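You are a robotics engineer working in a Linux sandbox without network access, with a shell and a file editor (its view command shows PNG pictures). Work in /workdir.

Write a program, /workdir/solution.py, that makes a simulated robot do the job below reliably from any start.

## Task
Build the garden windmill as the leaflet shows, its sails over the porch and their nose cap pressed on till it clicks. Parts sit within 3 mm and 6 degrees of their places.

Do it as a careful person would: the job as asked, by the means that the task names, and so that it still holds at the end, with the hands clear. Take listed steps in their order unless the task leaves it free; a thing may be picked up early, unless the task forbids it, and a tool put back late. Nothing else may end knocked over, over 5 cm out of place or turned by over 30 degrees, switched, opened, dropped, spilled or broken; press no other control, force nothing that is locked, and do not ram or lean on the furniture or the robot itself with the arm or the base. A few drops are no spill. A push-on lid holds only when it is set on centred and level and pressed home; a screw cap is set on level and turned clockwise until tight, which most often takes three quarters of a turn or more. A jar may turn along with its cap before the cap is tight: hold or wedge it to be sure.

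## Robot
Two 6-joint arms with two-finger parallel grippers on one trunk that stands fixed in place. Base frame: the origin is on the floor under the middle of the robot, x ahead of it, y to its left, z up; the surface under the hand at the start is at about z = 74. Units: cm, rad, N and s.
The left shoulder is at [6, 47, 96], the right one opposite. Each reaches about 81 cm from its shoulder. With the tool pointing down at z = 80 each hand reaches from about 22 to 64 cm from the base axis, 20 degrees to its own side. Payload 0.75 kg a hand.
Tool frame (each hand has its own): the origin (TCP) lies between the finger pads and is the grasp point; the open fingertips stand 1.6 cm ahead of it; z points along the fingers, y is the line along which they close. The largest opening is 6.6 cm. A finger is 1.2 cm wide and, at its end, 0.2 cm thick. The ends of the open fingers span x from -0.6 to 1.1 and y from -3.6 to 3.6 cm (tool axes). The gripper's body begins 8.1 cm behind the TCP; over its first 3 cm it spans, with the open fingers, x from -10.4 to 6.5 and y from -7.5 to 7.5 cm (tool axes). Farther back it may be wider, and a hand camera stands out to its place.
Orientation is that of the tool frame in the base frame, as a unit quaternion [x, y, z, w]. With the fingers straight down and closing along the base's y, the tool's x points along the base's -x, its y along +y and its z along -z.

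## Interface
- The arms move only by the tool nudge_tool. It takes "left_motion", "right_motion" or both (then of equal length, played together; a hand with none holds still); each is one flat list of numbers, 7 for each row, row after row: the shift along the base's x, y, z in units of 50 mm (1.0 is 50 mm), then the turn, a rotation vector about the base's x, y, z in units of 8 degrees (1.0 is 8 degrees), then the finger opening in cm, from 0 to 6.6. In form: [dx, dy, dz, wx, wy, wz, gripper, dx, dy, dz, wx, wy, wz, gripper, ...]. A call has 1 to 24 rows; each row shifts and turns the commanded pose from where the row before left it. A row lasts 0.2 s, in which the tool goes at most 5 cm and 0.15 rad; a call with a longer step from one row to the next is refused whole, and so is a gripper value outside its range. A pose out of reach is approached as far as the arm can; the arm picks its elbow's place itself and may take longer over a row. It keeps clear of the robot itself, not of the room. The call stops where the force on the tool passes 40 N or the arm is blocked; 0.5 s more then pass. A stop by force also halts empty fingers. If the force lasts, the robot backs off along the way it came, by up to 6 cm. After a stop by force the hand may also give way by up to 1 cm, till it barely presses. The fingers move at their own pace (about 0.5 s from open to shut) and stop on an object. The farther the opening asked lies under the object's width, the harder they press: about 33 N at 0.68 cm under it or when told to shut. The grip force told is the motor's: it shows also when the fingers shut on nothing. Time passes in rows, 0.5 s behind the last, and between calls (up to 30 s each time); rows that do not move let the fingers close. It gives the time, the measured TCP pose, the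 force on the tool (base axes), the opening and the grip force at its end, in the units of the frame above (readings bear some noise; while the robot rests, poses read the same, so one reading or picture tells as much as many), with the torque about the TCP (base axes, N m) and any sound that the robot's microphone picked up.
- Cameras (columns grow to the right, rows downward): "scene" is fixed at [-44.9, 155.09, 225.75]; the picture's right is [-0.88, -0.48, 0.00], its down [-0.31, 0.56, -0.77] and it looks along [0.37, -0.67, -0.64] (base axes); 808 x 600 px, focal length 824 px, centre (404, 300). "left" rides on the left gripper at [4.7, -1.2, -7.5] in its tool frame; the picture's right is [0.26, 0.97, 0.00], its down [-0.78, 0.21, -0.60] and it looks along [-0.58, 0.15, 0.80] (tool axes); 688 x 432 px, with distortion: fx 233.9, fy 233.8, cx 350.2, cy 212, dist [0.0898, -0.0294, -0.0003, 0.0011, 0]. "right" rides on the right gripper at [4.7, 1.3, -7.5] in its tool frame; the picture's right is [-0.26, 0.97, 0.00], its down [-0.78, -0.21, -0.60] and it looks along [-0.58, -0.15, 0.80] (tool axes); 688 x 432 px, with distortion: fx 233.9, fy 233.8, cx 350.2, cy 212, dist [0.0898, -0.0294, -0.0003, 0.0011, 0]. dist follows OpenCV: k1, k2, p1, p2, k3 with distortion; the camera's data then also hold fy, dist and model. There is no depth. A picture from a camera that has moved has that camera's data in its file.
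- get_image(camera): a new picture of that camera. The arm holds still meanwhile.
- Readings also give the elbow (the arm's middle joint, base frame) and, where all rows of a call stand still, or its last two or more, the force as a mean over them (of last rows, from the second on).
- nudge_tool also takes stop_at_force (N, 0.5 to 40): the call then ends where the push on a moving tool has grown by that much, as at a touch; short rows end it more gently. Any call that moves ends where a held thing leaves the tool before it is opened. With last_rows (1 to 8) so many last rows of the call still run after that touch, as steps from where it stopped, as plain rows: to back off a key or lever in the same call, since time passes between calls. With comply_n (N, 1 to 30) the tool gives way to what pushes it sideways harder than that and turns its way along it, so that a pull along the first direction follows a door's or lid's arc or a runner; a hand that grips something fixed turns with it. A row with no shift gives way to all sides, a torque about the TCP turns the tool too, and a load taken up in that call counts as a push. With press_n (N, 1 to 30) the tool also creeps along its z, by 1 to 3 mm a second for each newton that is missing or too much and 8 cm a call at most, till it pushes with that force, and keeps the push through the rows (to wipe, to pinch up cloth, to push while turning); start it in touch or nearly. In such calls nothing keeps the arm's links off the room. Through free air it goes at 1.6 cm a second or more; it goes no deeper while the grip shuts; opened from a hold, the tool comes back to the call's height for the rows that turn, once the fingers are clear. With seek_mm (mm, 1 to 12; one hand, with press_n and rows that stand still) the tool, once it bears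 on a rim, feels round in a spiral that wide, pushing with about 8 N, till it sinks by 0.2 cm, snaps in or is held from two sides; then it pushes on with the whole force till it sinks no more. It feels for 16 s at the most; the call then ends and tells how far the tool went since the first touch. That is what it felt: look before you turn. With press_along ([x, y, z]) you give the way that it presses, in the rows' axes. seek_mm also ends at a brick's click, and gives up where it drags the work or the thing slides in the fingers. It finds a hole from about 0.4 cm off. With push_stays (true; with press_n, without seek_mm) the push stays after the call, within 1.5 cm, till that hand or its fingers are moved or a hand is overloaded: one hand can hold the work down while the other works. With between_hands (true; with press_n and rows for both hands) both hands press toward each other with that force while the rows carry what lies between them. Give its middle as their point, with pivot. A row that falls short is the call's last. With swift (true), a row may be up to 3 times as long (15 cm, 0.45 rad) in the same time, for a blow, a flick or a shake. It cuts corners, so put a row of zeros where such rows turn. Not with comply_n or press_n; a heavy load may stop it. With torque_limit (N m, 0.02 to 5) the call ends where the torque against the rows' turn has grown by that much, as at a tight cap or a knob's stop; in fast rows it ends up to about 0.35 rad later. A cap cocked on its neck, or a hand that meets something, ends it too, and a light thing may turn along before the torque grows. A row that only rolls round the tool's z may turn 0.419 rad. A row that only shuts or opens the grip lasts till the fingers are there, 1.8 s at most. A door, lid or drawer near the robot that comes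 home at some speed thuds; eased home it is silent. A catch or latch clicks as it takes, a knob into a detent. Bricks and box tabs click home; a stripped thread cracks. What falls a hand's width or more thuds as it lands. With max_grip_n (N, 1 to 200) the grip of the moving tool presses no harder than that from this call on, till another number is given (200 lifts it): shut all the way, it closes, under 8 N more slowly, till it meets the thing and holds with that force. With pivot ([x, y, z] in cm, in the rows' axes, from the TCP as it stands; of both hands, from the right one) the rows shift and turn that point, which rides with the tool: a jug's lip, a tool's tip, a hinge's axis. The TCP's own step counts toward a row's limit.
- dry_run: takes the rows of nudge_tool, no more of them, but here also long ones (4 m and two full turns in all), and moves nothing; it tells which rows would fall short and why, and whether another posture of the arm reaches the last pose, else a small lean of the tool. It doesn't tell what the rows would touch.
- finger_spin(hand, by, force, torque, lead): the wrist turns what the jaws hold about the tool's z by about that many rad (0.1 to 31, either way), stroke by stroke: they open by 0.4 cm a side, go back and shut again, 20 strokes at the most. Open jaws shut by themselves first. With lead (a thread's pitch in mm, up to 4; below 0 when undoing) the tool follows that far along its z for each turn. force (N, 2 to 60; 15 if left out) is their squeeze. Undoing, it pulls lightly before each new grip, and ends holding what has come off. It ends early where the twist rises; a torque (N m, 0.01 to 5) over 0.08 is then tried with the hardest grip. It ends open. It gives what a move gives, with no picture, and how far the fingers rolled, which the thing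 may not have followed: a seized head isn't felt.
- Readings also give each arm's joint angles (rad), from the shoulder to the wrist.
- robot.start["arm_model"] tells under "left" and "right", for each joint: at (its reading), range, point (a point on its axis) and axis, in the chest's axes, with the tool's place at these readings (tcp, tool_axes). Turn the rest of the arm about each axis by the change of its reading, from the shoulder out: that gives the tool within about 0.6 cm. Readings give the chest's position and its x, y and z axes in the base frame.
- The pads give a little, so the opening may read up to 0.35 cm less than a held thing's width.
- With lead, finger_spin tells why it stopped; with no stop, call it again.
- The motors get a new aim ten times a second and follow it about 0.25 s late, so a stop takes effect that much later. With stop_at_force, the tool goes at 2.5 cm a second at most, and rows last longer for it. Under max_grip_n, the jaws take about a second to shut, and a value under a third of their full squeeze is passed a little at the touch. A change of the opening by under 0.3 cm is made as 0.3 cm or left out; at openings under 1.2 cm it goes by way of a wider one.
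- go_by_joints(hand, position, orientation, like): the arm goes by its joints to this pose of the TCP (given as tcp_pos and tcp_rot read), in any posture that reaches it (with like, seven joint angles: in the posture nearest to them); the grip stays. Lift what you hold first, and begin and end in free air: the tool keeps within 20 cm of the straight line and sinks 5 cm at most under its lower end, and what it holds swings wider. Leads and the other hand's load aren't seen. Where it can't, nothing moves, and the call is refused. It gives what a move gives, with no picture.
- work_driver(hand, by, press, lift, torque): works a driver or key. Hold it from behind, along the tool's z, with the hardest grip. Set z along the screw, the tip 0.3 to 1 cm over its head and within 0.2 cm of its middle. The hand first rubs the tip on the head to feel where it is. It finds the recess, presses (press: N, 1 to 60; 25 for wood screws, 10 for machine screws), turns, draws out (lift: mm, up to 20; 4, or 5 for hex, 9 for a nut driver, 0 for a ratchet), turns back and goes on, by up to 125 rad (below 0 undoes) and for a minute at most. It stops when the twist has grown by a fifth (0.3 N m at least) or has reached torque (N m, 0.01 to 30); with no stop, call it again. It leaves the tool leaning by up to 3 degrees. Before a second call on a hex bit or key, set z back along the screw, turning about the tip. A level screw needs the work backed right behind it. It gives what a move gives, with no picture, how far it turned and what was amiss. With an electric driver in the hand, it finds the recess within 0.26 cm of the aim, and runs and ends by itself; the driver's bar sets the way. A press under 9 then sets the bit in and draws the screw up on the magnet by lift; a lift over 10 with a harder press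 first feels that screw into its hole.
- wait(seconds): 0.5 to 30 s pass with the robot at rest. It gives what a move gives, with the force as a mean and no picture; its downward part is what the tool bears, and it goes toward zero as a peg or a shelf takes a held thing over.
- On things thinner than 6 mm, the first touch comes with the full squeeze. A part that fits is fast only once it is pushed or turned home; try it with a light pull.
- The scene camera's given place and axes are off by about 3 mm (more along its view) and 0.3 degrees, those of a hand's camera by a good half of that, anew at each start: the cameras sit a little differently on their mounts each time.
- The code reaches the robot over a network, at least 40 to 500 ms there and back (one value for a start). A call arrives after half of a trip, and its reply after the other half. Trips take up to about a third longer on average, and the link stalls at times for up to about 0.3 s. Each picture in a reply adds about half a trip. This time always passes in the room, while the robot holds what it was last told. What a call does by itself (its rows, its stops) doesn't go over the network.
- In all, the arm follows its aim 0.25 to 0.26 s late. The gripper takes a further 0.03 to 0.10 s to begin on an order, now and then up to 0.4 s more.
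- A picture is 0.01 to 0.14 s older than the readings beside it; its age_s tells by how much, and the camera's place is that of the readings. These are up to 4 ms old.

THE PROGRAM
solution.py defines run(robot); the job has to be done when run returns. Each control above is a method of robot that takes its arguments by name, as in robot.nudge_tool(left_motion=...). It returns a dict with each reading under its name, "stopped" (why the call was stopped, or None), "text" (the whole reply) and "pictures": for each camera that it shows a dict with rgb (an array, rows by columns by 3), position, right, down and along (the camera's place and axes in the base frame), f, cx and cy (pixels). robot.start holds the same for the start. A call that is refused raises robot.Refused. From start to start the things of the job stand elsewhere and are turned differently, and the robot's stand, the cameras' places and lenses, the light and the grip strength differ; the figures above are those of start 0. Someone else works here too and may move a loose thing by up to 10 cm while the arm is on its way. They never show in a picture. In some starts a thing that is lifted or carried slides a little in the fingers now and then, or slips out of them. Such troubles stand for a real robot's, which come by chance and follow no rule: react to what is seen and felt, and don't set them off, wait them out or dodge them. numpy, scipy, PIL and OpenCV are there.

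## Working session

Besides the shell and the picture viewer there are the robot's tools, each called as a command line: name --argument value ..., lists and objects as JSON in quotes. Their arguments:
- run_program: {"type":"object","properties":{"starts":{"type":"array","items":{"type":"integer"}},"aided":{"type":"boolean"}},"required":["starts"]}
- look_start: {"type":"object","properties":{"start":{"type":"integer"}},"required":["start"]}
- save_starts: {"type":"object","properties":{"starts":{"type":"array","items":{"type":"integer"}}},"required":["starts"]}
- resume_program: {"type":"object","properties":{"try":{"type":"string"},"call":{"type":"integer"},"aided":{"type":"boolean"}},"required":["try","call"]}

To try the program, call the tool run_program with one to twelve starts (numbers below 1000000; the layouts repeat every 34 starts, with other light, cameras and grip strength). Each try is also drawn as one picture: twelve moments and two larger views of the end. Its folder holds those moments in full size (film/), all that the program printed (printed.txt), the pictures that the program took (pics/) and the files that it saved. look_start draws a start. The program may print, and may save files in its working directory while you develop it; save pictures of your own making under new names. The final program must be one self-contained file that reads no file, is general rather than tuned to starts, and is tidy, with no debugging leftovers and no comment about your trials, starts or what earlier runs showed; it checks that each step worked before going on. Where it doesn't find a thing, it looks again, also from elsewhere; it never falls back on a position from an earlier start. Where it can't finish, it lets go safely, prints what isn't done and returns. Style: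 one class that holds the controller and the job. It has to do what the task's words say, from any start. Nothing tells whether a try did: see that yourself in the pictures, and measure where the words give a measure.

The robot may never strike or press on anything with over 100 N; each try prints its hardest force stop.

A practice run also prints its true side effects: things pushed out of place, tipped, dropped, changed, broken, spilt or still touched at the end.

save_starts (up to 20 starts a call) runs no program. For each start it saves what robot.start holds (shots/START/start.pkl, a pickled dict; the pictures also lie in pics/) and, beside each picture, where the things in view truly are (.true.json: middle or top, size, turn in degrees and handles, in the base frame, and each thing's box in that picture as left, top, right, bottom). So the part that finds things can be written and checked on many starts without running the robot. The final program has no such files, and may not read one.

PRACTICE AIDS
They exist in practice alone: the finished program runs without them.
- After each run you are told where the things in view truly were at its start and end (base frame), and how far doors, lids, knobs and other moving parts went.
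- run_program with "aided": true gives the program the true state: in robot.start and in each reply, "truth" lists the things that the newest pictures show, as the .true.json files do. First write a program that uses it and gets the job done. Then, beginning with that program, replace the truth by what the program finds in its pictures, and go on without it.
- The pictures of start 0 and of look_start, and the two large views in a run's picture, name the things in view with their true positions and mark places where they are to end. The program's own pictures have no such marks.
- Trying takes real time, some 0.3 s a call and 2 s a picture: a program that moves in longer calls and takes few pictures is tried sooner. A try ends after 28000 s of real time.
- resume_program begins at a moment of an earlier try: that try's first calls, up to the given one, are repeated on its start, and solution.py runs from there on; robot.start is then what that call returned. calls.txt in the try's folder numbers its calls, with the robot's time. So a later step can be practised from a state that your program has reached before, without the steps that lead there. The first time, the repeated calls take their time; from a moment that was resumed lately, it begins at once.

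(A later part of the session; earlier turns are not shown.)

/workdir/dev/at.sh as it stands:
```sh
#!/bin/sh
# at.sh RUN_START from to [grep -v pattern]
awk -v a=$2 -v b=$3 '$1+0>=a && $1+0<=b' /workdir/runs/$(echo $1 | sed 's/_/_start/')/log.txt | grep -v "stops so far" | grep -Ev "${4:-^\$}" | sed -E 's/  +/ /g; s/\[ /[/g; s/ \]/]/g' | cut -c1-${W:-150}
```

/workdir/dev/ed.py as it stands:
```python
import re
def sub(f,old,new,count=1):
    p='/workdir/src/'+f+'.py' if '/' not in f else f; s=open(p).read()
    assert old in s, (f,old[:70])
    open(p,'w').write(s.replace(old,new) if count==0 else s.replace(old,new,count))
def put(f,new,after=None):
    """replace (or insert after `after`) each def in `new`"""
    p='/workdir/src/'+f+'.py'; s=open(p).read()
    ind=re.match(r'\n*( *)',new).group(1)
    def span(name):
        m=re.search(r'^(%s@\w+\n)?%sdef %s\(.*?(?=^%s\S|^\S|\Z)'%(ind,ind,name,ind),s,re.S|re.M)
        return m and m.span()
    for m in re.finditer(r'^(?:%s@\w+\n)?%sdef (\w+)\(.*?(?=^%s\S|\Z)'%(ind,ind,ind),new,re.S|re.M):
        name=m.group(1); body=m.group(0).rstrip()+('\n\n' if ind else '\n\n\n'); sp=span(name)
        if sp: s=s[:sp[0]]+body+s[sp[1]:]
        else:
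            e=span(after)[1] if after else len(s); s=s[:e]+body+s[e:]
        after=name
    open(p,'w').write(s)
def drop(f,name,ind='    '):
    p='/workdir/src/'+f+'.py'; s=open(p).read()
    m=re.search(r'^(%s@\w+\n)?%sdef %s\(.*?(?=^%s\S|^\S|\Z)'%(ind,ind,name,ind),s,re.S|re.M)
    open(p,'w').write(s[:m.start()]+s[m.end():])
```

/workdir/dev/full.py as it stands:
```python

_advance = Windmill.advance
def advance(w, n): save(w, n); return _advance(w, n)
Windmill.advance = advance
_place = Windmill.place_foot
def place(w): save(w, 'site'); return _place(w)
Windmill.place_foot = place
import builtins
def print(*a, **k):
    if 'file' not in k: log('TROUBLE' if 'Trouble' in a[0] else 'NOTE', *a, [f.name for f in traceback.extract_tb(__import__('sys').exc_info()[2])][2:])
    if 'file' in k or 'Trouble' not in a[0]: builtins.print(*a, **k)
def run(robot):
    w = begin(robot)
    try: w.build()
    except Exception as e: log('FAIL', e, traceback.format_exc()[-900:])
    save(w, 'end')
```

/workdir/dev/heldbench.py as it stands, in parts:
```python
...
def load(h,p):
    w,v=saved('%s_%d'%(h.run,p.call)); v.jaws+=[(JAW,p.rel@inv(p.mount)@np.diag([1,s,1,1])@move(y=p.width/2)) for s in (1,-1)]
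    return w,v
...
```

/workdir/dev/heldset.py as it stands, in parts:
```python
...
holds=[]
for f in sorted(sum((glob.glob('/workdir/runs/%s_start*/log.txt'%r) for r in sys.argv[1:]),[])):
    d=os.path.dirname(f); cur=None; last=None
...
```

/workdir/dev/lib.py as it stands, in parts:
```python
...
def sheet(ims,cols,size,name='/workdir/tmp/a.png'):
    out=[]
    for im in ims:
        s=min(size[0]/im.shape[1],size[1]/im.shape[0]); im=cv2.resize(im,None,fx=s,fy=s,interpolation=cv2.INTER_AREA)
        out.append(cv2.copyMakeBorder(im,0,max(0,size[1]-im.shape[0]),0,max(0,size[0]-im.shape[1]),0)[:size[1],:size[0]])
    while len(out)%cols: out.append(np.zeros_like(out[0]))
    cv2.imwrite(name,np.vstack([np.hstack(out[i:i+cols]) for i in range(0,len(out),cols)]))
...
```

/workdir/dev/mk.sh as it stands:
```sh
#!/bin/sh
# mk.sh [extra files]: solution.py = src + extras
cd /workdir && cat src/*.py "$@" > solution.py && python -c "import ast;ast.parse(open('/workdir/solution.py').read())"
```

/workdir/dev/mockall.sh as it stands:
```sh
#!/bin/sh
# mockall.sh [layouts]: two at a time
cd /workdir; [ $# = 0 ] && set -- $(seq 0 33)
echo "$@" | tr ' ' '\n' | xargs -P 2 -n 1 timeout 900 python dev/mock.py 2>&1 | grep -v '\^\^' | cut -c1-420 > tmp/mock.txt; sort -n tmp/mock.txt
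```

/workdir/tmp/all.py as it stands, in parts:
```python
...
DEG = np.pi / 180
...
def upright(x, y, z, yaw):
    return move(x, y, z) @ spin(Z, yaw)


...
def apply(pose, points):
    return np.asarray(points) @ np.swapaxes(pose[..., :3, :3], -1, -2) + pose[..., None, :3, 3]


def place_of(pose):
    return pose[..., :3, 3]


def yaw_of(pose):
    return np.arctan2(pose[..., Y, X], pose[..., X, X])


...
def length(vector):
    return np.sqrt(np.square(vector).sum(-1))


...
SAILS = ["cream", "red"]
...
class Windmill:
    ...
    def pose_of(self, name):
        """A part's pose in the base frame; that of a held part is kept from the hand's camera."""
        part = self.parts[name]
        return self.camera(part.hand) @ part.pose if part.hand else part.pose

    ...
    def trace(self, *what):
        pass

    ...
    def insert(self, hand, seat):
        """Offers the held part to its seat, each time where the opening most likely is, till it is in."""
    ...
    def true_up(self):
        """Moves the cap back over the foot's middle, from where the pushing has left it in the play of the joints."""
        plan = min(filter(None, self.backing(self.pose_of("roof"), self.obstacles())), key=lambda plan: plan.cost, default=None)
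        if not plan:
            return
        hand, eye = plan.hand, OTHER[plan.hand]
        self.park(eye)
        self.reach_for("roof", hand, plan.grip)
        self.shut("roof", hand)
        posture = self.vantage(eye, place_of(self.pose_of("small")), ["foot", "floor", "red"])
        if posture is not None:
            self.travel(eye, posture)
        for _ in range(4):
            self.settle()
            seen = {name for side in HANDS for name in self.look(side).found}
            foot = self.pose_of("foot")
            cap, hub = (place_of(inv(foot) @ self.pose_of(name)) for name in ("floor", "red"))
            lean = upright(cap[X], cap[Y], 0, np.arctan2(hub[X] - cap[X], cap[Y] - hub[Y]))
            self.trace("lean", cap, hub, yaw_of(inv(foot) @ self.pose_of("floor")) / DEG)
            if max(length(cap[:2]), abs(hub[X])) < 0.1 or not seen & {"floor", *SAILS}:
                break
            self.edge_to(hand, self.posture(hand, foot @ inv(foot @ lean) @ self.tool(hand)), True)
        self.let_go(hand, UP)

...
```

View /workdir/tmp/a.png

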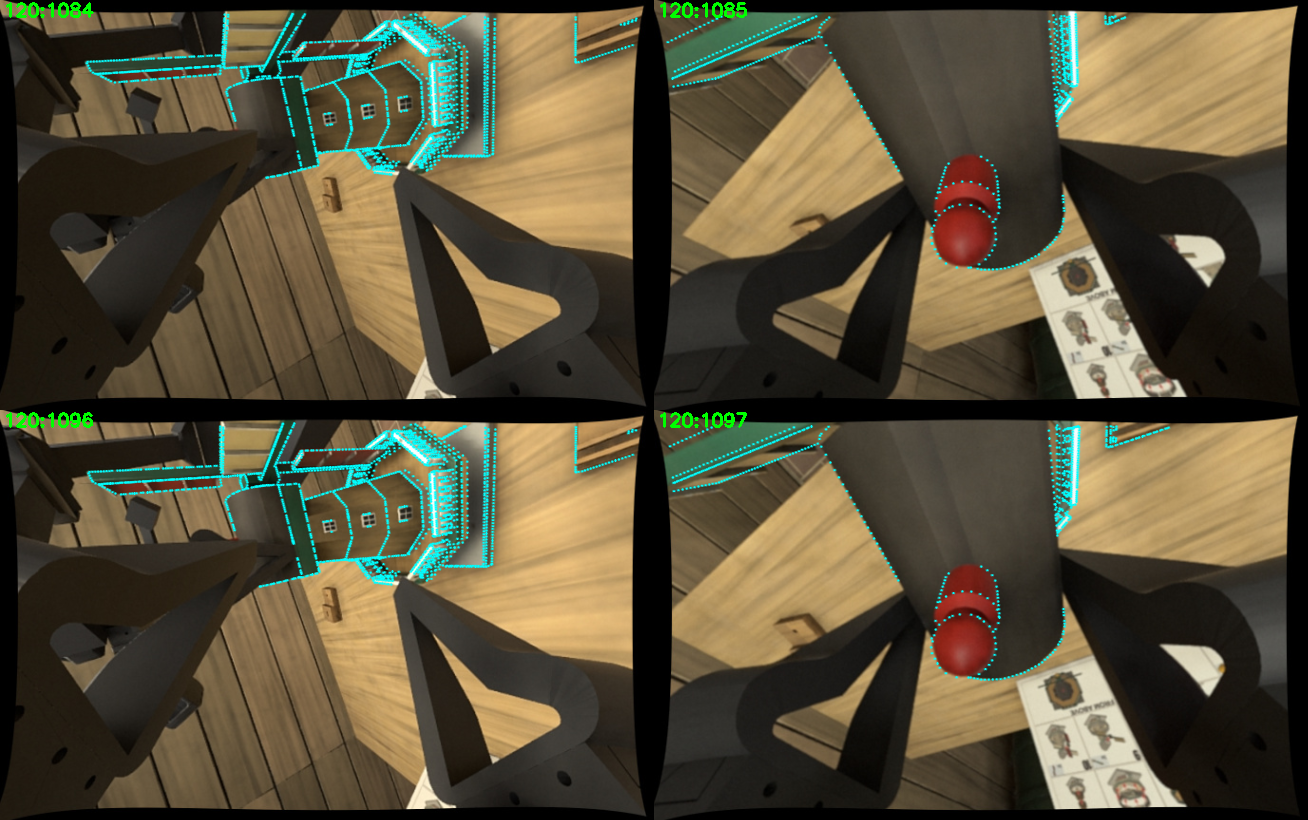

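```bash
cd /workdir && python - <<'E'
import sys; sys.path.insert(0,'dev')
from ed import *
sub('h_job','''            cap, hub = (place_of(inv(foot) @ self.pose_of(name)) for name in ("floor", "red"))
            lean = upright(cap[X], cap[Y], 0, np.arctan2(hub[X] - cap[X], cap[Y] - hub[Y]))
            self.trace("lean", cap, hub, yaw_of(inv(foot) @ self.pose_of("floor")) / DEG)
            if max(length(cap[:2]), abs(hub[X])) < 0.1 or not seen & {"floor", *SAILS}:
''','''            cap, hub = inv(foot) @ self.pose_of("floor"), place_of(inv(self.pose_of("floor")) @ self.pose_of("red"))
            lean = upright(*place_of(cap)[:2], 0, yaw_of(cap) + np.clip(-hub[X] / hub[Y], -0.7 * DEG, 0.7 * DEG))
            self.trace("lean", place_of(cap), hub, yaw_of(cap) / DEG)
            if length(apply(lean, [0 * hub, hub]) - [0 * hub, hub]).max() < 0.1 or not seen & {"floor", *SAILS}:
''')
E
W=170 dev/at.sh 045_116 100 150 look; W=170 dev/at.sh 045_120 80 160 look; awk '$1>=100 && $1<=141 {print $1,$2,"push",$15,$16,$20,"F",$21,$22,$23,"M",$24,$25,$26, "q", $3,$4,$5,$6,$7,$8}' runs/045_start120/push.txt | sed 's/000//g'
```

```text
100 slid [-1.58 -0.04 0.] [-0.24 -1.56] [39.32 -4.12 -1.73] [-0.12 -0.02 -0.18 -0. 0. 0.] 2.97
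110 at grip [0.05 0.02 0.01 0. 0. -0.]
111 slide [39.32 -4.12 -1.73] [39. -4. 0.] 8 right -0.17
114 slid [0.43 1.02 0.06] [-0.33 1.06] [39.94 -3.24 -1.67] [-0. -0.02 0.02 0. -0. -0.] 2.97
117 slid [-0.91 -2.03 0.12] [0.95 -2.01] [38.77 -4.93 -1.54] [0.19 -0.03 -0.01 -0. 0. -0.] 2.97
120 slid [0.87 2.05 0.12] [-1.14 1.9] [39.87 -3.37 -1.42] [0.03 -0.02 0.01 0. 0. -0.] 2.97
123 slid [-0.91 -2.03 0.12] [1.4 -1.71] [38.66 -5.02 -1.29] [0.22 -0.02 -0.03 0. 0.01 -0.] 2.97
126 slid [0.87 2.05 0.12] [-1.57 1.56] [39.72 -3.37 -1.17] [-0.01 -0.03 0.02 0. 0. 0.] 2.97
129 slid [-0.91 -2.03 0.12] [1.77 -1.31] [38.68 -4.95 -1.05] [0.25 -0.02 -0.02 0. 0.01 -0.] 2.97
130 NOTE stopped in row 4 (right hand): the force on the tool passed its limit at 40 N (the readings are from after the stop); the commanded pose is now the measured one
130 TROUBLE Trouble with the foot: the move was cut short (stopped in row 4 (right hand): the force on the tool passed its limit at 40 N (the readings are from after the 
136 upset foot 1 [-0.63 1.26 -0.02 -0. -0. 0.08] 106.14
138 review foot 2
138 ===== site cpu 48
138 site [39.44 -3.79 -0.97] [array([36., -4., 0.])] [] 18.01
144 at grip [0.04 -0.02 0.01 0. 0. -0.]
145 slide [39.44 -3.79 -0.97] [36. -4. 0.] 8 right -0.17
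148 slid [-0.28 1.05 0.06] [-0.42 1.] [39.27 -2.97 -0.92] [-0.01 -0.03 0.04 -0. 0.01 -0.01] 2.97
82 at grip [0.04 0.05 0.05 0. -0. -0.]
83 slide [50.19 -5.12 -1.31] [36. -10. -1.31] 7 right 0.34
86 slid [-1.42 -0.49 0.] [-1.41 0.1] [48.78 -5.71 -1.3] [-0.05 0. 0.05 -0. -0.01 0.] 2.98
89 slid [-2.84 -0.98 0.] [-2.81 0.2] [46.3 -6.72 -1.31] [-0.29 0. -0.05 -0. -0. -0.] 2.98
92 slid [-2.84 -0.98 0.] [-2.81 0.2] [43.71 -7.73 -1.31] [-0.53 0. -0.14 -0. -0. -0.] 2.98
95 slid [-2.84 -0.98 0.] [-2.81 0.2] [41.15 -8.58 -1.32] [-0.76 0. -0.23 -0. -0. 0.] 2.98
106 at grip [0.05 -0.04 0.1 0. 0. -0.]
107 slide [41.15 -8.58 -1.32] [36. -10. -1.31] 4 right -0.17
110 slid [-1.29 -0.36 0.] [1.32 -0.02] [39.84 -9.06 -1.32] [0.13 0. 0.09 0. 0. -0.] 2.98
113 slid [-2.58 -0.71 0.01] [2.63 -0.02] [37.58 -9.82 -1.31] [0.34 0. 0.05 0. 0. -0.] 2.98
116 slid [-1.29 -0.36 0.] [1.32 -0.01] [36.28 -10.14 -1.31] [0.41 0. 0.04 0. 0. -0.] 2.98
126 at grip [0.04 0.05 0.11 -0. 0. 0.]
127 slide [36.28 -10.14 -1.31] [36. -10. -2.09] 8 right -0.00
130 slid [0.56 1.03 -0.06] [-0.75 0.9] [36.69 -9.26 -1.35] [-0.04 -0. 0.12 0. 0. 0.03] 3.01
133 slid [-1.21 -2. -0.13] [1.33 -1.92] [35.67 -11.25 -1.45] [0.13 -0. 0.1 0. 0.01 0.06] 3.05
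136 slid [1.12 2.05 -0.13] [-0.98 2.12] [36.7 -9.09 -1.54] [-0.04 0. 0.1 0.01 -0. 0.1] 3.11
139 slid [-1.21 -2. -0.13] [0.79 -2.2] [35.67 -11.2 -1.66] [0.13 0. 0.11 0. 0.01 0.11] 3.13
140 NOTE stopped in row 4 (right hand): the force on the tool passed its limit at 40 N (the readings are from after the stop); the commanded pose is now the measured one
140 TROUBLE Trouble with the foot: the move was cut short (stopped in row 4 (right hand): the force on the tool passed its limit at 40 N (the readings are from after the 
146 upset foot 1 [-1.51 0.54 -0.02 0. -0. -0.06] 94.26
148 review foot 2
148 ===== site cpu 59
148 site [36.34 -9.75 -1.72] [] [] 18.54
148 ===== porch cpu 85
148 plan porch to foot skew 0.00 right 0.10 2.60 0.17
155 at grip [-0.08 -0.03 -0. -0. 0. 0.]
158 held 2.50 [0.02 -0.01 -0.09 -0. -0.01 0.]
108 right push -7.7100 -2.1304 1.0641 F 14.5 10.5 -5.2 M -0.2200 -0.1 -0.1 q 0.8954 0.6429 1.4677 -0.1829 0.9074 0.7300
111 right push -7.7100 -2.1304 1.0641 F 14.7 8.4 -7.1 M 0.0700 -0.2900 0.0200 q 0.9239 0.5807 1.5841 -0.1916 0.8558 0.7560
114 right push -7.7100 -2.1304 1.0641 F 12.8 8.7 0.1 M 0.0600 -0.2800 -0.0200 q 0.9435 0.5519 1.6377 -0.1971 0.8365 0.7850
128 right push 3.5049 6.4142 -26.0140 F -10.7 -16.2 4.1 M 0.1 -0.0300 0.4100 q 0.8958 0.6683 1.4143 -0.0524 1.0731 0.7100
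131 right push -3.7896 -6.2530 -25.9718 F 10.1 14.3 0.7 M -0.1800 0.0800 0.2300 q 0.8857 0.6005 1.5409 -0.0475 1.0137 0.8310
134 right push 3.5049 6.4142 -26.0140 F -10.8 -16.6 3.4 M 0.1300 -0.0400 0.3700 q 0.8990 0.6678 1.4155 -0.0610 1.0721 0.9760
137 right push -3.7896 -6.2530 -25.9718 F 9.3 13.9 0.0 M 0.1100 -0.0300 0.3200 q 0.8856 0.6017 1.5382 -0.0475 1.0156 1.0930
140 right push 3.5049 6.4142 -26.0140 F 6.1 6.7 3.6 M 0.0900 0.0300 0.0200 q 0.8942 0.6478 1.4517 -0.0523 1.0609 1.1820
```

```bash
cd /workdir && ls runs/045_start94 | grep -v -E '^(v|state)[0-9]' ; ls runs/045_start94/film runs/045_start94/pics | head -24; ls runs/045_start94/pics | tail -4; cat runs/045_start94/pics/$(ls runs/045_start94/pics | grep json | tail -1) | head -c 700
```

```text
calls.txt
edge.txt
film
film.png
log.txt
pics
printed.txt
push.txt
solution.py
runs/045_start94/film:
00_0s.png
01_64s.png
02_100s.png
03_146s.png
04_208s.png
05_305s.png
06_476s.png
07_651s.png
08_848s.png
09_995s.png
10_1162s.png
11_1301s.png

runs/045_start94/pics:
000_left.json
000_left.png
000_right.json
000_right.png
000_scene.json
000_scene.png
003_left.json
003_left.png
007_right.json
995_left.json
995_left.png
996_right.json
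996_right.png
{"position": [36.52, -14.96, 98.06], "right": [0.2865, -0.0124, 0.958], "down": [0.72, -0.6569, -0.2239], "along": [0.6321, 0.7539, -0.1793], "f": 233.9, "cx": 350.2, "cy": 212.0, "fy": 233.8, "dist": [0.0898, -0.0294, -0.0003, 0.0011, 0], "model": "radial", "age_s": 0.026}
```

```bash
cd /workdir && cat > dev/ends.py <<'E'
"""ends.py RUN : for each start, the last picture of each hand camera that shows the mill (works without the harness)"""
import sys,glob,cv2,json,numpy as np,re
ims=[]
for d in sorted(glob.glob('/workdir/runs/%s_start*'%sys.argv[1]),key=lambda d:int(d.split('start')[1])):
    if len(sys.argv)>2 and d.split('start')[1] not in sys.argv[2:]: continue
    for h in ('left','right'):
        fs=sorted(glob.glob(d+'/pics/*_%s.png'%h),key=lambda f:int(re.findall(r'(\d+)_\w+.png',f)[0]))
        f=fs[-1]; j=json.load(open(f[:-3]+'json')); im=cv2.imread(f)
        a=np.degrees(np.arctan2(j['right'][2],-(j['down'][2]*.94+j['along'][2]*.34)))
        M=cv2.getRotationMatrix2D((350,127),a,0.8); M[:,2]+=np.array([108,150])-(350,127)
        im=cv2.warpAffine(im,M,(216,230),flags=cv2.INTER_AREA); cv2.putText(im,d.split('start')[1],(3,16),0,.6,(0,255,0),2); ims.append(im)
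while len(ims)%6: ims.append(ims[0]*0)
cv2.imwrite('/workdir/tmp/a.png',np.vstack([np.hstack(ims[i:i+6]) for i in range(0,len(ims),6)]))
E
python dev/ends.py 045
```

```text
(no output)
```

View /workdir/tmp/a.png

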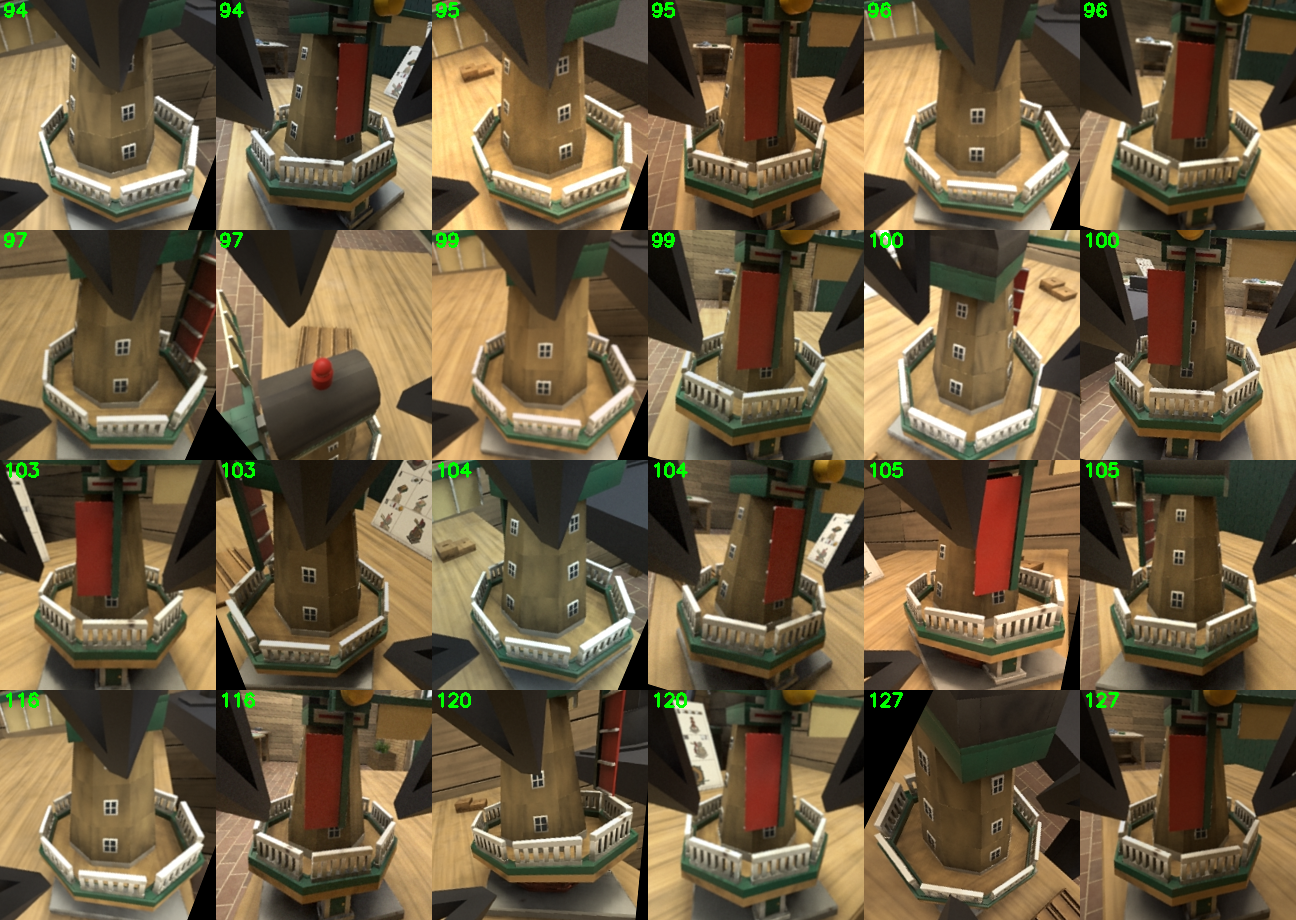

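```bash
cd /workdir; ls tmp/*.png tmp/*.jpg 2>/dev/null | head -60 | tr '\n' ' '; ls runs | head -30 | tr '\n' ' '
```

```text
tmp/a.png tmp/all0.png tmp/all12.png tmp/all24.png tmp/b.png tmp/s0.png 003_start0 004_start0 005_start0 006_start0 006_start1 007_start3 008_start0 010_start0 011_start0 012_start0 013_start1 014_start1 015_start0 015_start1 015_start10 015_start11 015_start2 015_start3 015_start4 015_start5 015_start6 015_start7 015_start8 015_start9 016_start12 016_start13 016_start14 016_start15 016_start16 016_start17 
```

```bash
cd /workdir && ls runs/00[345]_start0 runs/00[345]_start0/pics | grep -v json | tr '\n' ' ' | cut -c1-1500; ls *.png dev/*.png 2>/dev/null
```

```text
runs/003_start0: calls.txt film.png leaf0.pkl leaf0.png leaf1.pkl leaf1.png leaf2.pkl leaf2.png leaf3.pkl leaf3.png leaf4.pkl leaf4.png leaf5.pkl leaf5.png leaf6.pkl leaf6.png leaf7.pkl leaf7.png leaf8.pkl leaf8.png leaf9.pkl leaf9.png part0.pkl part0.png part1.pkl part1.png part2.pkl part2.png part3.pkl part3.png part4.pkl part4.png printed.txt scene.pkl scene.png solution.py  runs/004_start0: calls.txt film.png leaf0.pkl leaf0.png leaf1.pkl leaf1.png leaf2.pkl leaf2.png leaf3.pkl leaf3.png leaf4.pkl leaf4.png leaf5.pkl leaf5.png leaf6.pkl leaf6.png leaf7.pkl leaf7.png leaf8.pkl leaf8.png leaf9.pkl leaf9.png printed.txt scene.pkl scene.png solution.py  runs/005_start0: calls.txt deck0.pkl deck0.png deck1.pkl deck1.png deck2.pkl deck2.png deck3.pkl deck3.png deck4.pkl deck4.png film.png fin0.pkl fin0.png fin1.pkl fin1.png fin2.pkl fin2.png floor0.pkl floor0.png floor1.pkl floor1.png floor2.pkl floor2.png floor3.pkl floor3.png floor4.pkl floor4.png foot0.pkl foot0.png foot1.pkl foot1.png foot2.pkl foot2.png foot3.pkl foot3.png foot4.pkl foot4.png large0.pkl large0.png large1.pkl large1.png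 large2.pkl large2.png large3.pkl large3.png large4.pkl large4.png medium0.pkl medium0.png medium1.pkl medium1.png medium2.pkl medium2.png medium3.pkl medium3.png medium4.pkl medium4.png nose0.pkl nose0.png nose1.pkl nose1.png nose2.pkl nose2.png nose3.pkl nose3.png porch0.pkl porch0.png porch1.pkl porch1.png porch2.pkl porch2.png porch3.pkl porch3.png printed.txt rack0.pkl rack0.png rack1.pkls: cannot access 'runs/00[345]_start0/pics': No such file or directory
```

```bash
cd /workdir && python - <<'E'
exec(open('/workdir/dev/lib.py').read())
ims=[cv2.imread('runs/004_start0/leaf%d.png'%k) for k in range(10)]
sheet(ims,4,(320,200))
E
```

```text
(no output)
```

View /workdir/tmp/a.png

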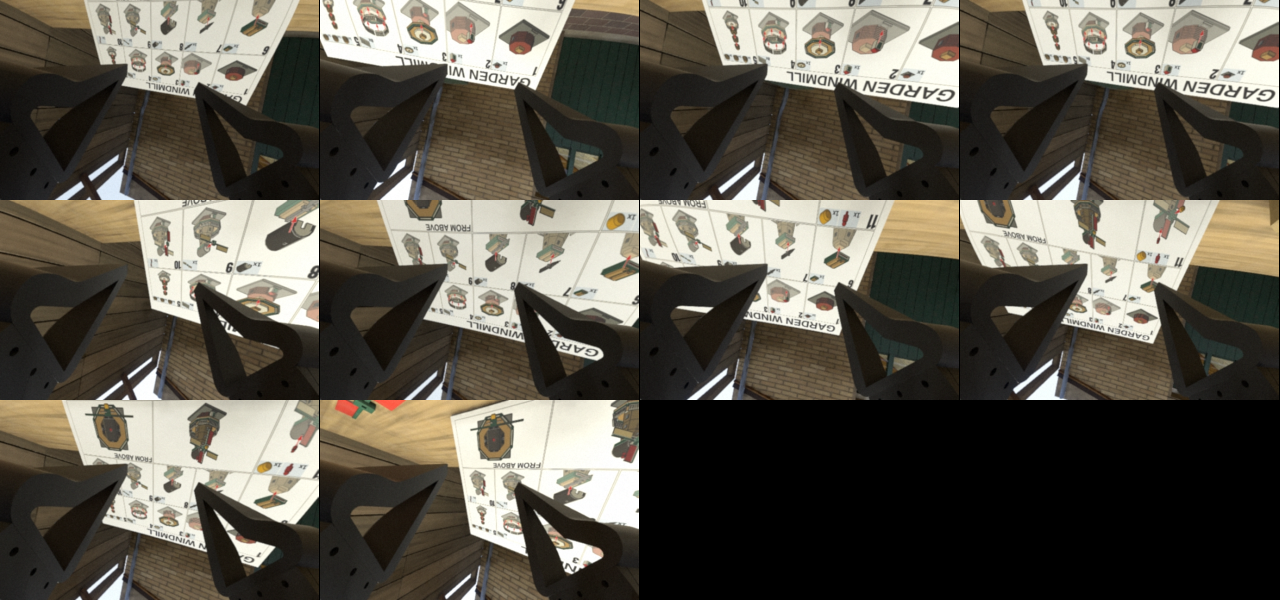

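```bash
cd /workdir && python - <<'E'
import cv2,numpy as np
def c(k,x0,y0,x1,y1):
    im=cv2.imread('runs/004_start0/leaf%d.png'%k); s=im.shape[1]/319
    im=im[int(y0*s):int(y1*s),int(x0*s):int(x1*s)][::-1,::-1]; return cv2.resize(im,None,fx=480/im.shape[0],fy=480/im.shape[0],interpolation=cv2.INTER_CUBIC)
cv2.imwrite('tmp/a.png',np.hstack([c(4,150,5,235,75),c(8,180,0,232,68),c(9,150,5,210,70)]))
E
```

```text
(no output)
```

View /workdir/tmp/a.png

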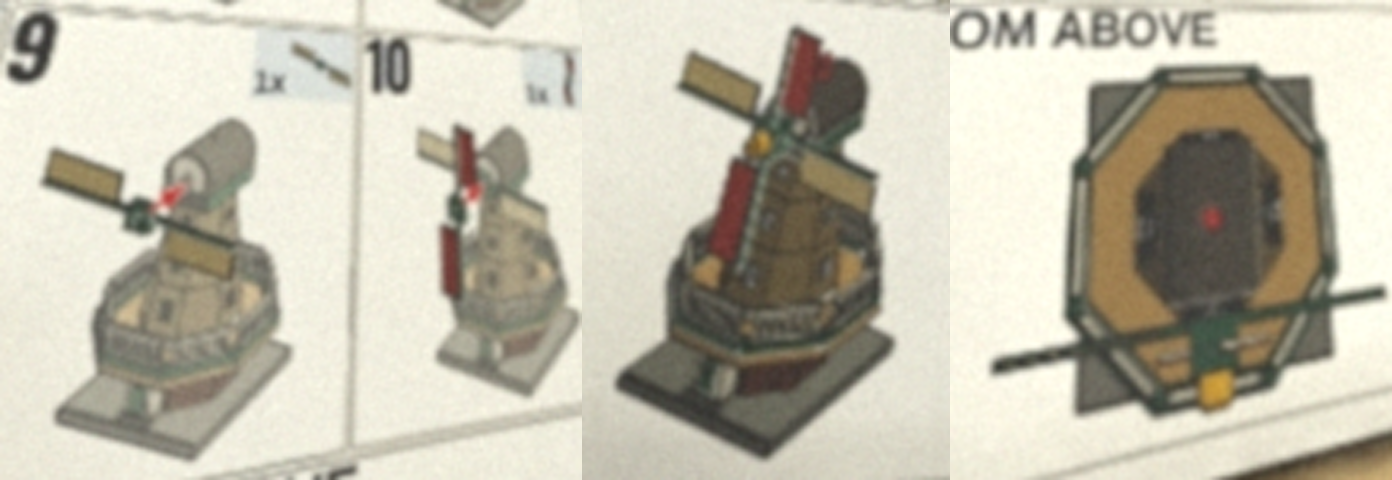

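```bash
cd /workdir && for f in runs/03[2-9]*/log.txt runs/04[015]*/log.txt; do r=$(echo $f | sed 's/runs.//; s/_start/_/; s/.log.txt//'); ok=$(grep -c "is built" $f); awk -v r=$r -v ok=$ok '/ plan /{p=$1; n=$3; h=0} / slide /{p=$1; n="foot"} / held \[|[0-9] held [0-9]/{h=1} /NOTE.*held thing left/||/has left the hand/{print r, n, "call", $1, "after", $1-p, (h?"travel":"lift"), "built", ok}' $f; done
```

```text
035_16 foot call 43 after 1 lift built 0
035_23 foot call 40 after 1 lift built 0
036_39 nose call 104 after 31 travel built 0
036_39 roof call 746 after 108 travel built 0
036_42 floor call 82 after 33 travel built 0
036_42 floor call 105 after 56 travel built 0
036_42 medium call 1287 after 7 lift built 0
036_42 medium call 1311 after 8 lift built 0
036_43 foot call 135 after 12 lift built 1
036_47 floor call 651 after 11 travel built 0
037_49 floor call 82 after 33 travel built 1
037_49 deck call 143 after 12 travel built 1
037_49 deck call 171 after 10 travel built 1
037_51 foot call 97 after 14 travel built 1
037_51 foot call 201 after 1 travel built 1
037_52 finial call 87 after 34 travel built 1
037_52 foot call 165 after 1 travel built 1
037_54 nose call 122 after 46 travel built 1
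037_54 nose call 149 after 73 travel built 1
037_55 foot call 165 after 14 travel built 1
037_57 foot call 207 after 1 travel built 1
037_57 medium call 770 after 9 lift built 1
037_58 nose call 156 after 34 travel built 1
037_58 red call 204 after 31 travel built 1
038_60 floor call 796 after 12 travel built 1
038_61 floor call 718 after 11 travel built 1
038_66 floor call 753 after 12 travel built 1
041_91 large call 591 after 12 travel built 1
045_100 deck call 256 after 11 travel built 1
045_120 small call 629 after 11 travel built 1
045_97 floor call 59 after 8 lift built 1
```

```bash
cd /workdir && dev/mk.sh dev/debug.py dev/full.py && dev/mockall.sh 4 7 && du -sh runs && rm -rf runs/03[0-6]_start*/pics && df -h . | tail -1; rm -rf tmp/src046; cp -r src tmp/src046
```

```text
4 calls 907 60s carries 24 slides 2 missing [] [] 0
7 calls 805 55s carries 21 slides 1 missing [] [] 0
66G	runs
/dev/vda        252G   66G   16G  81% /
```

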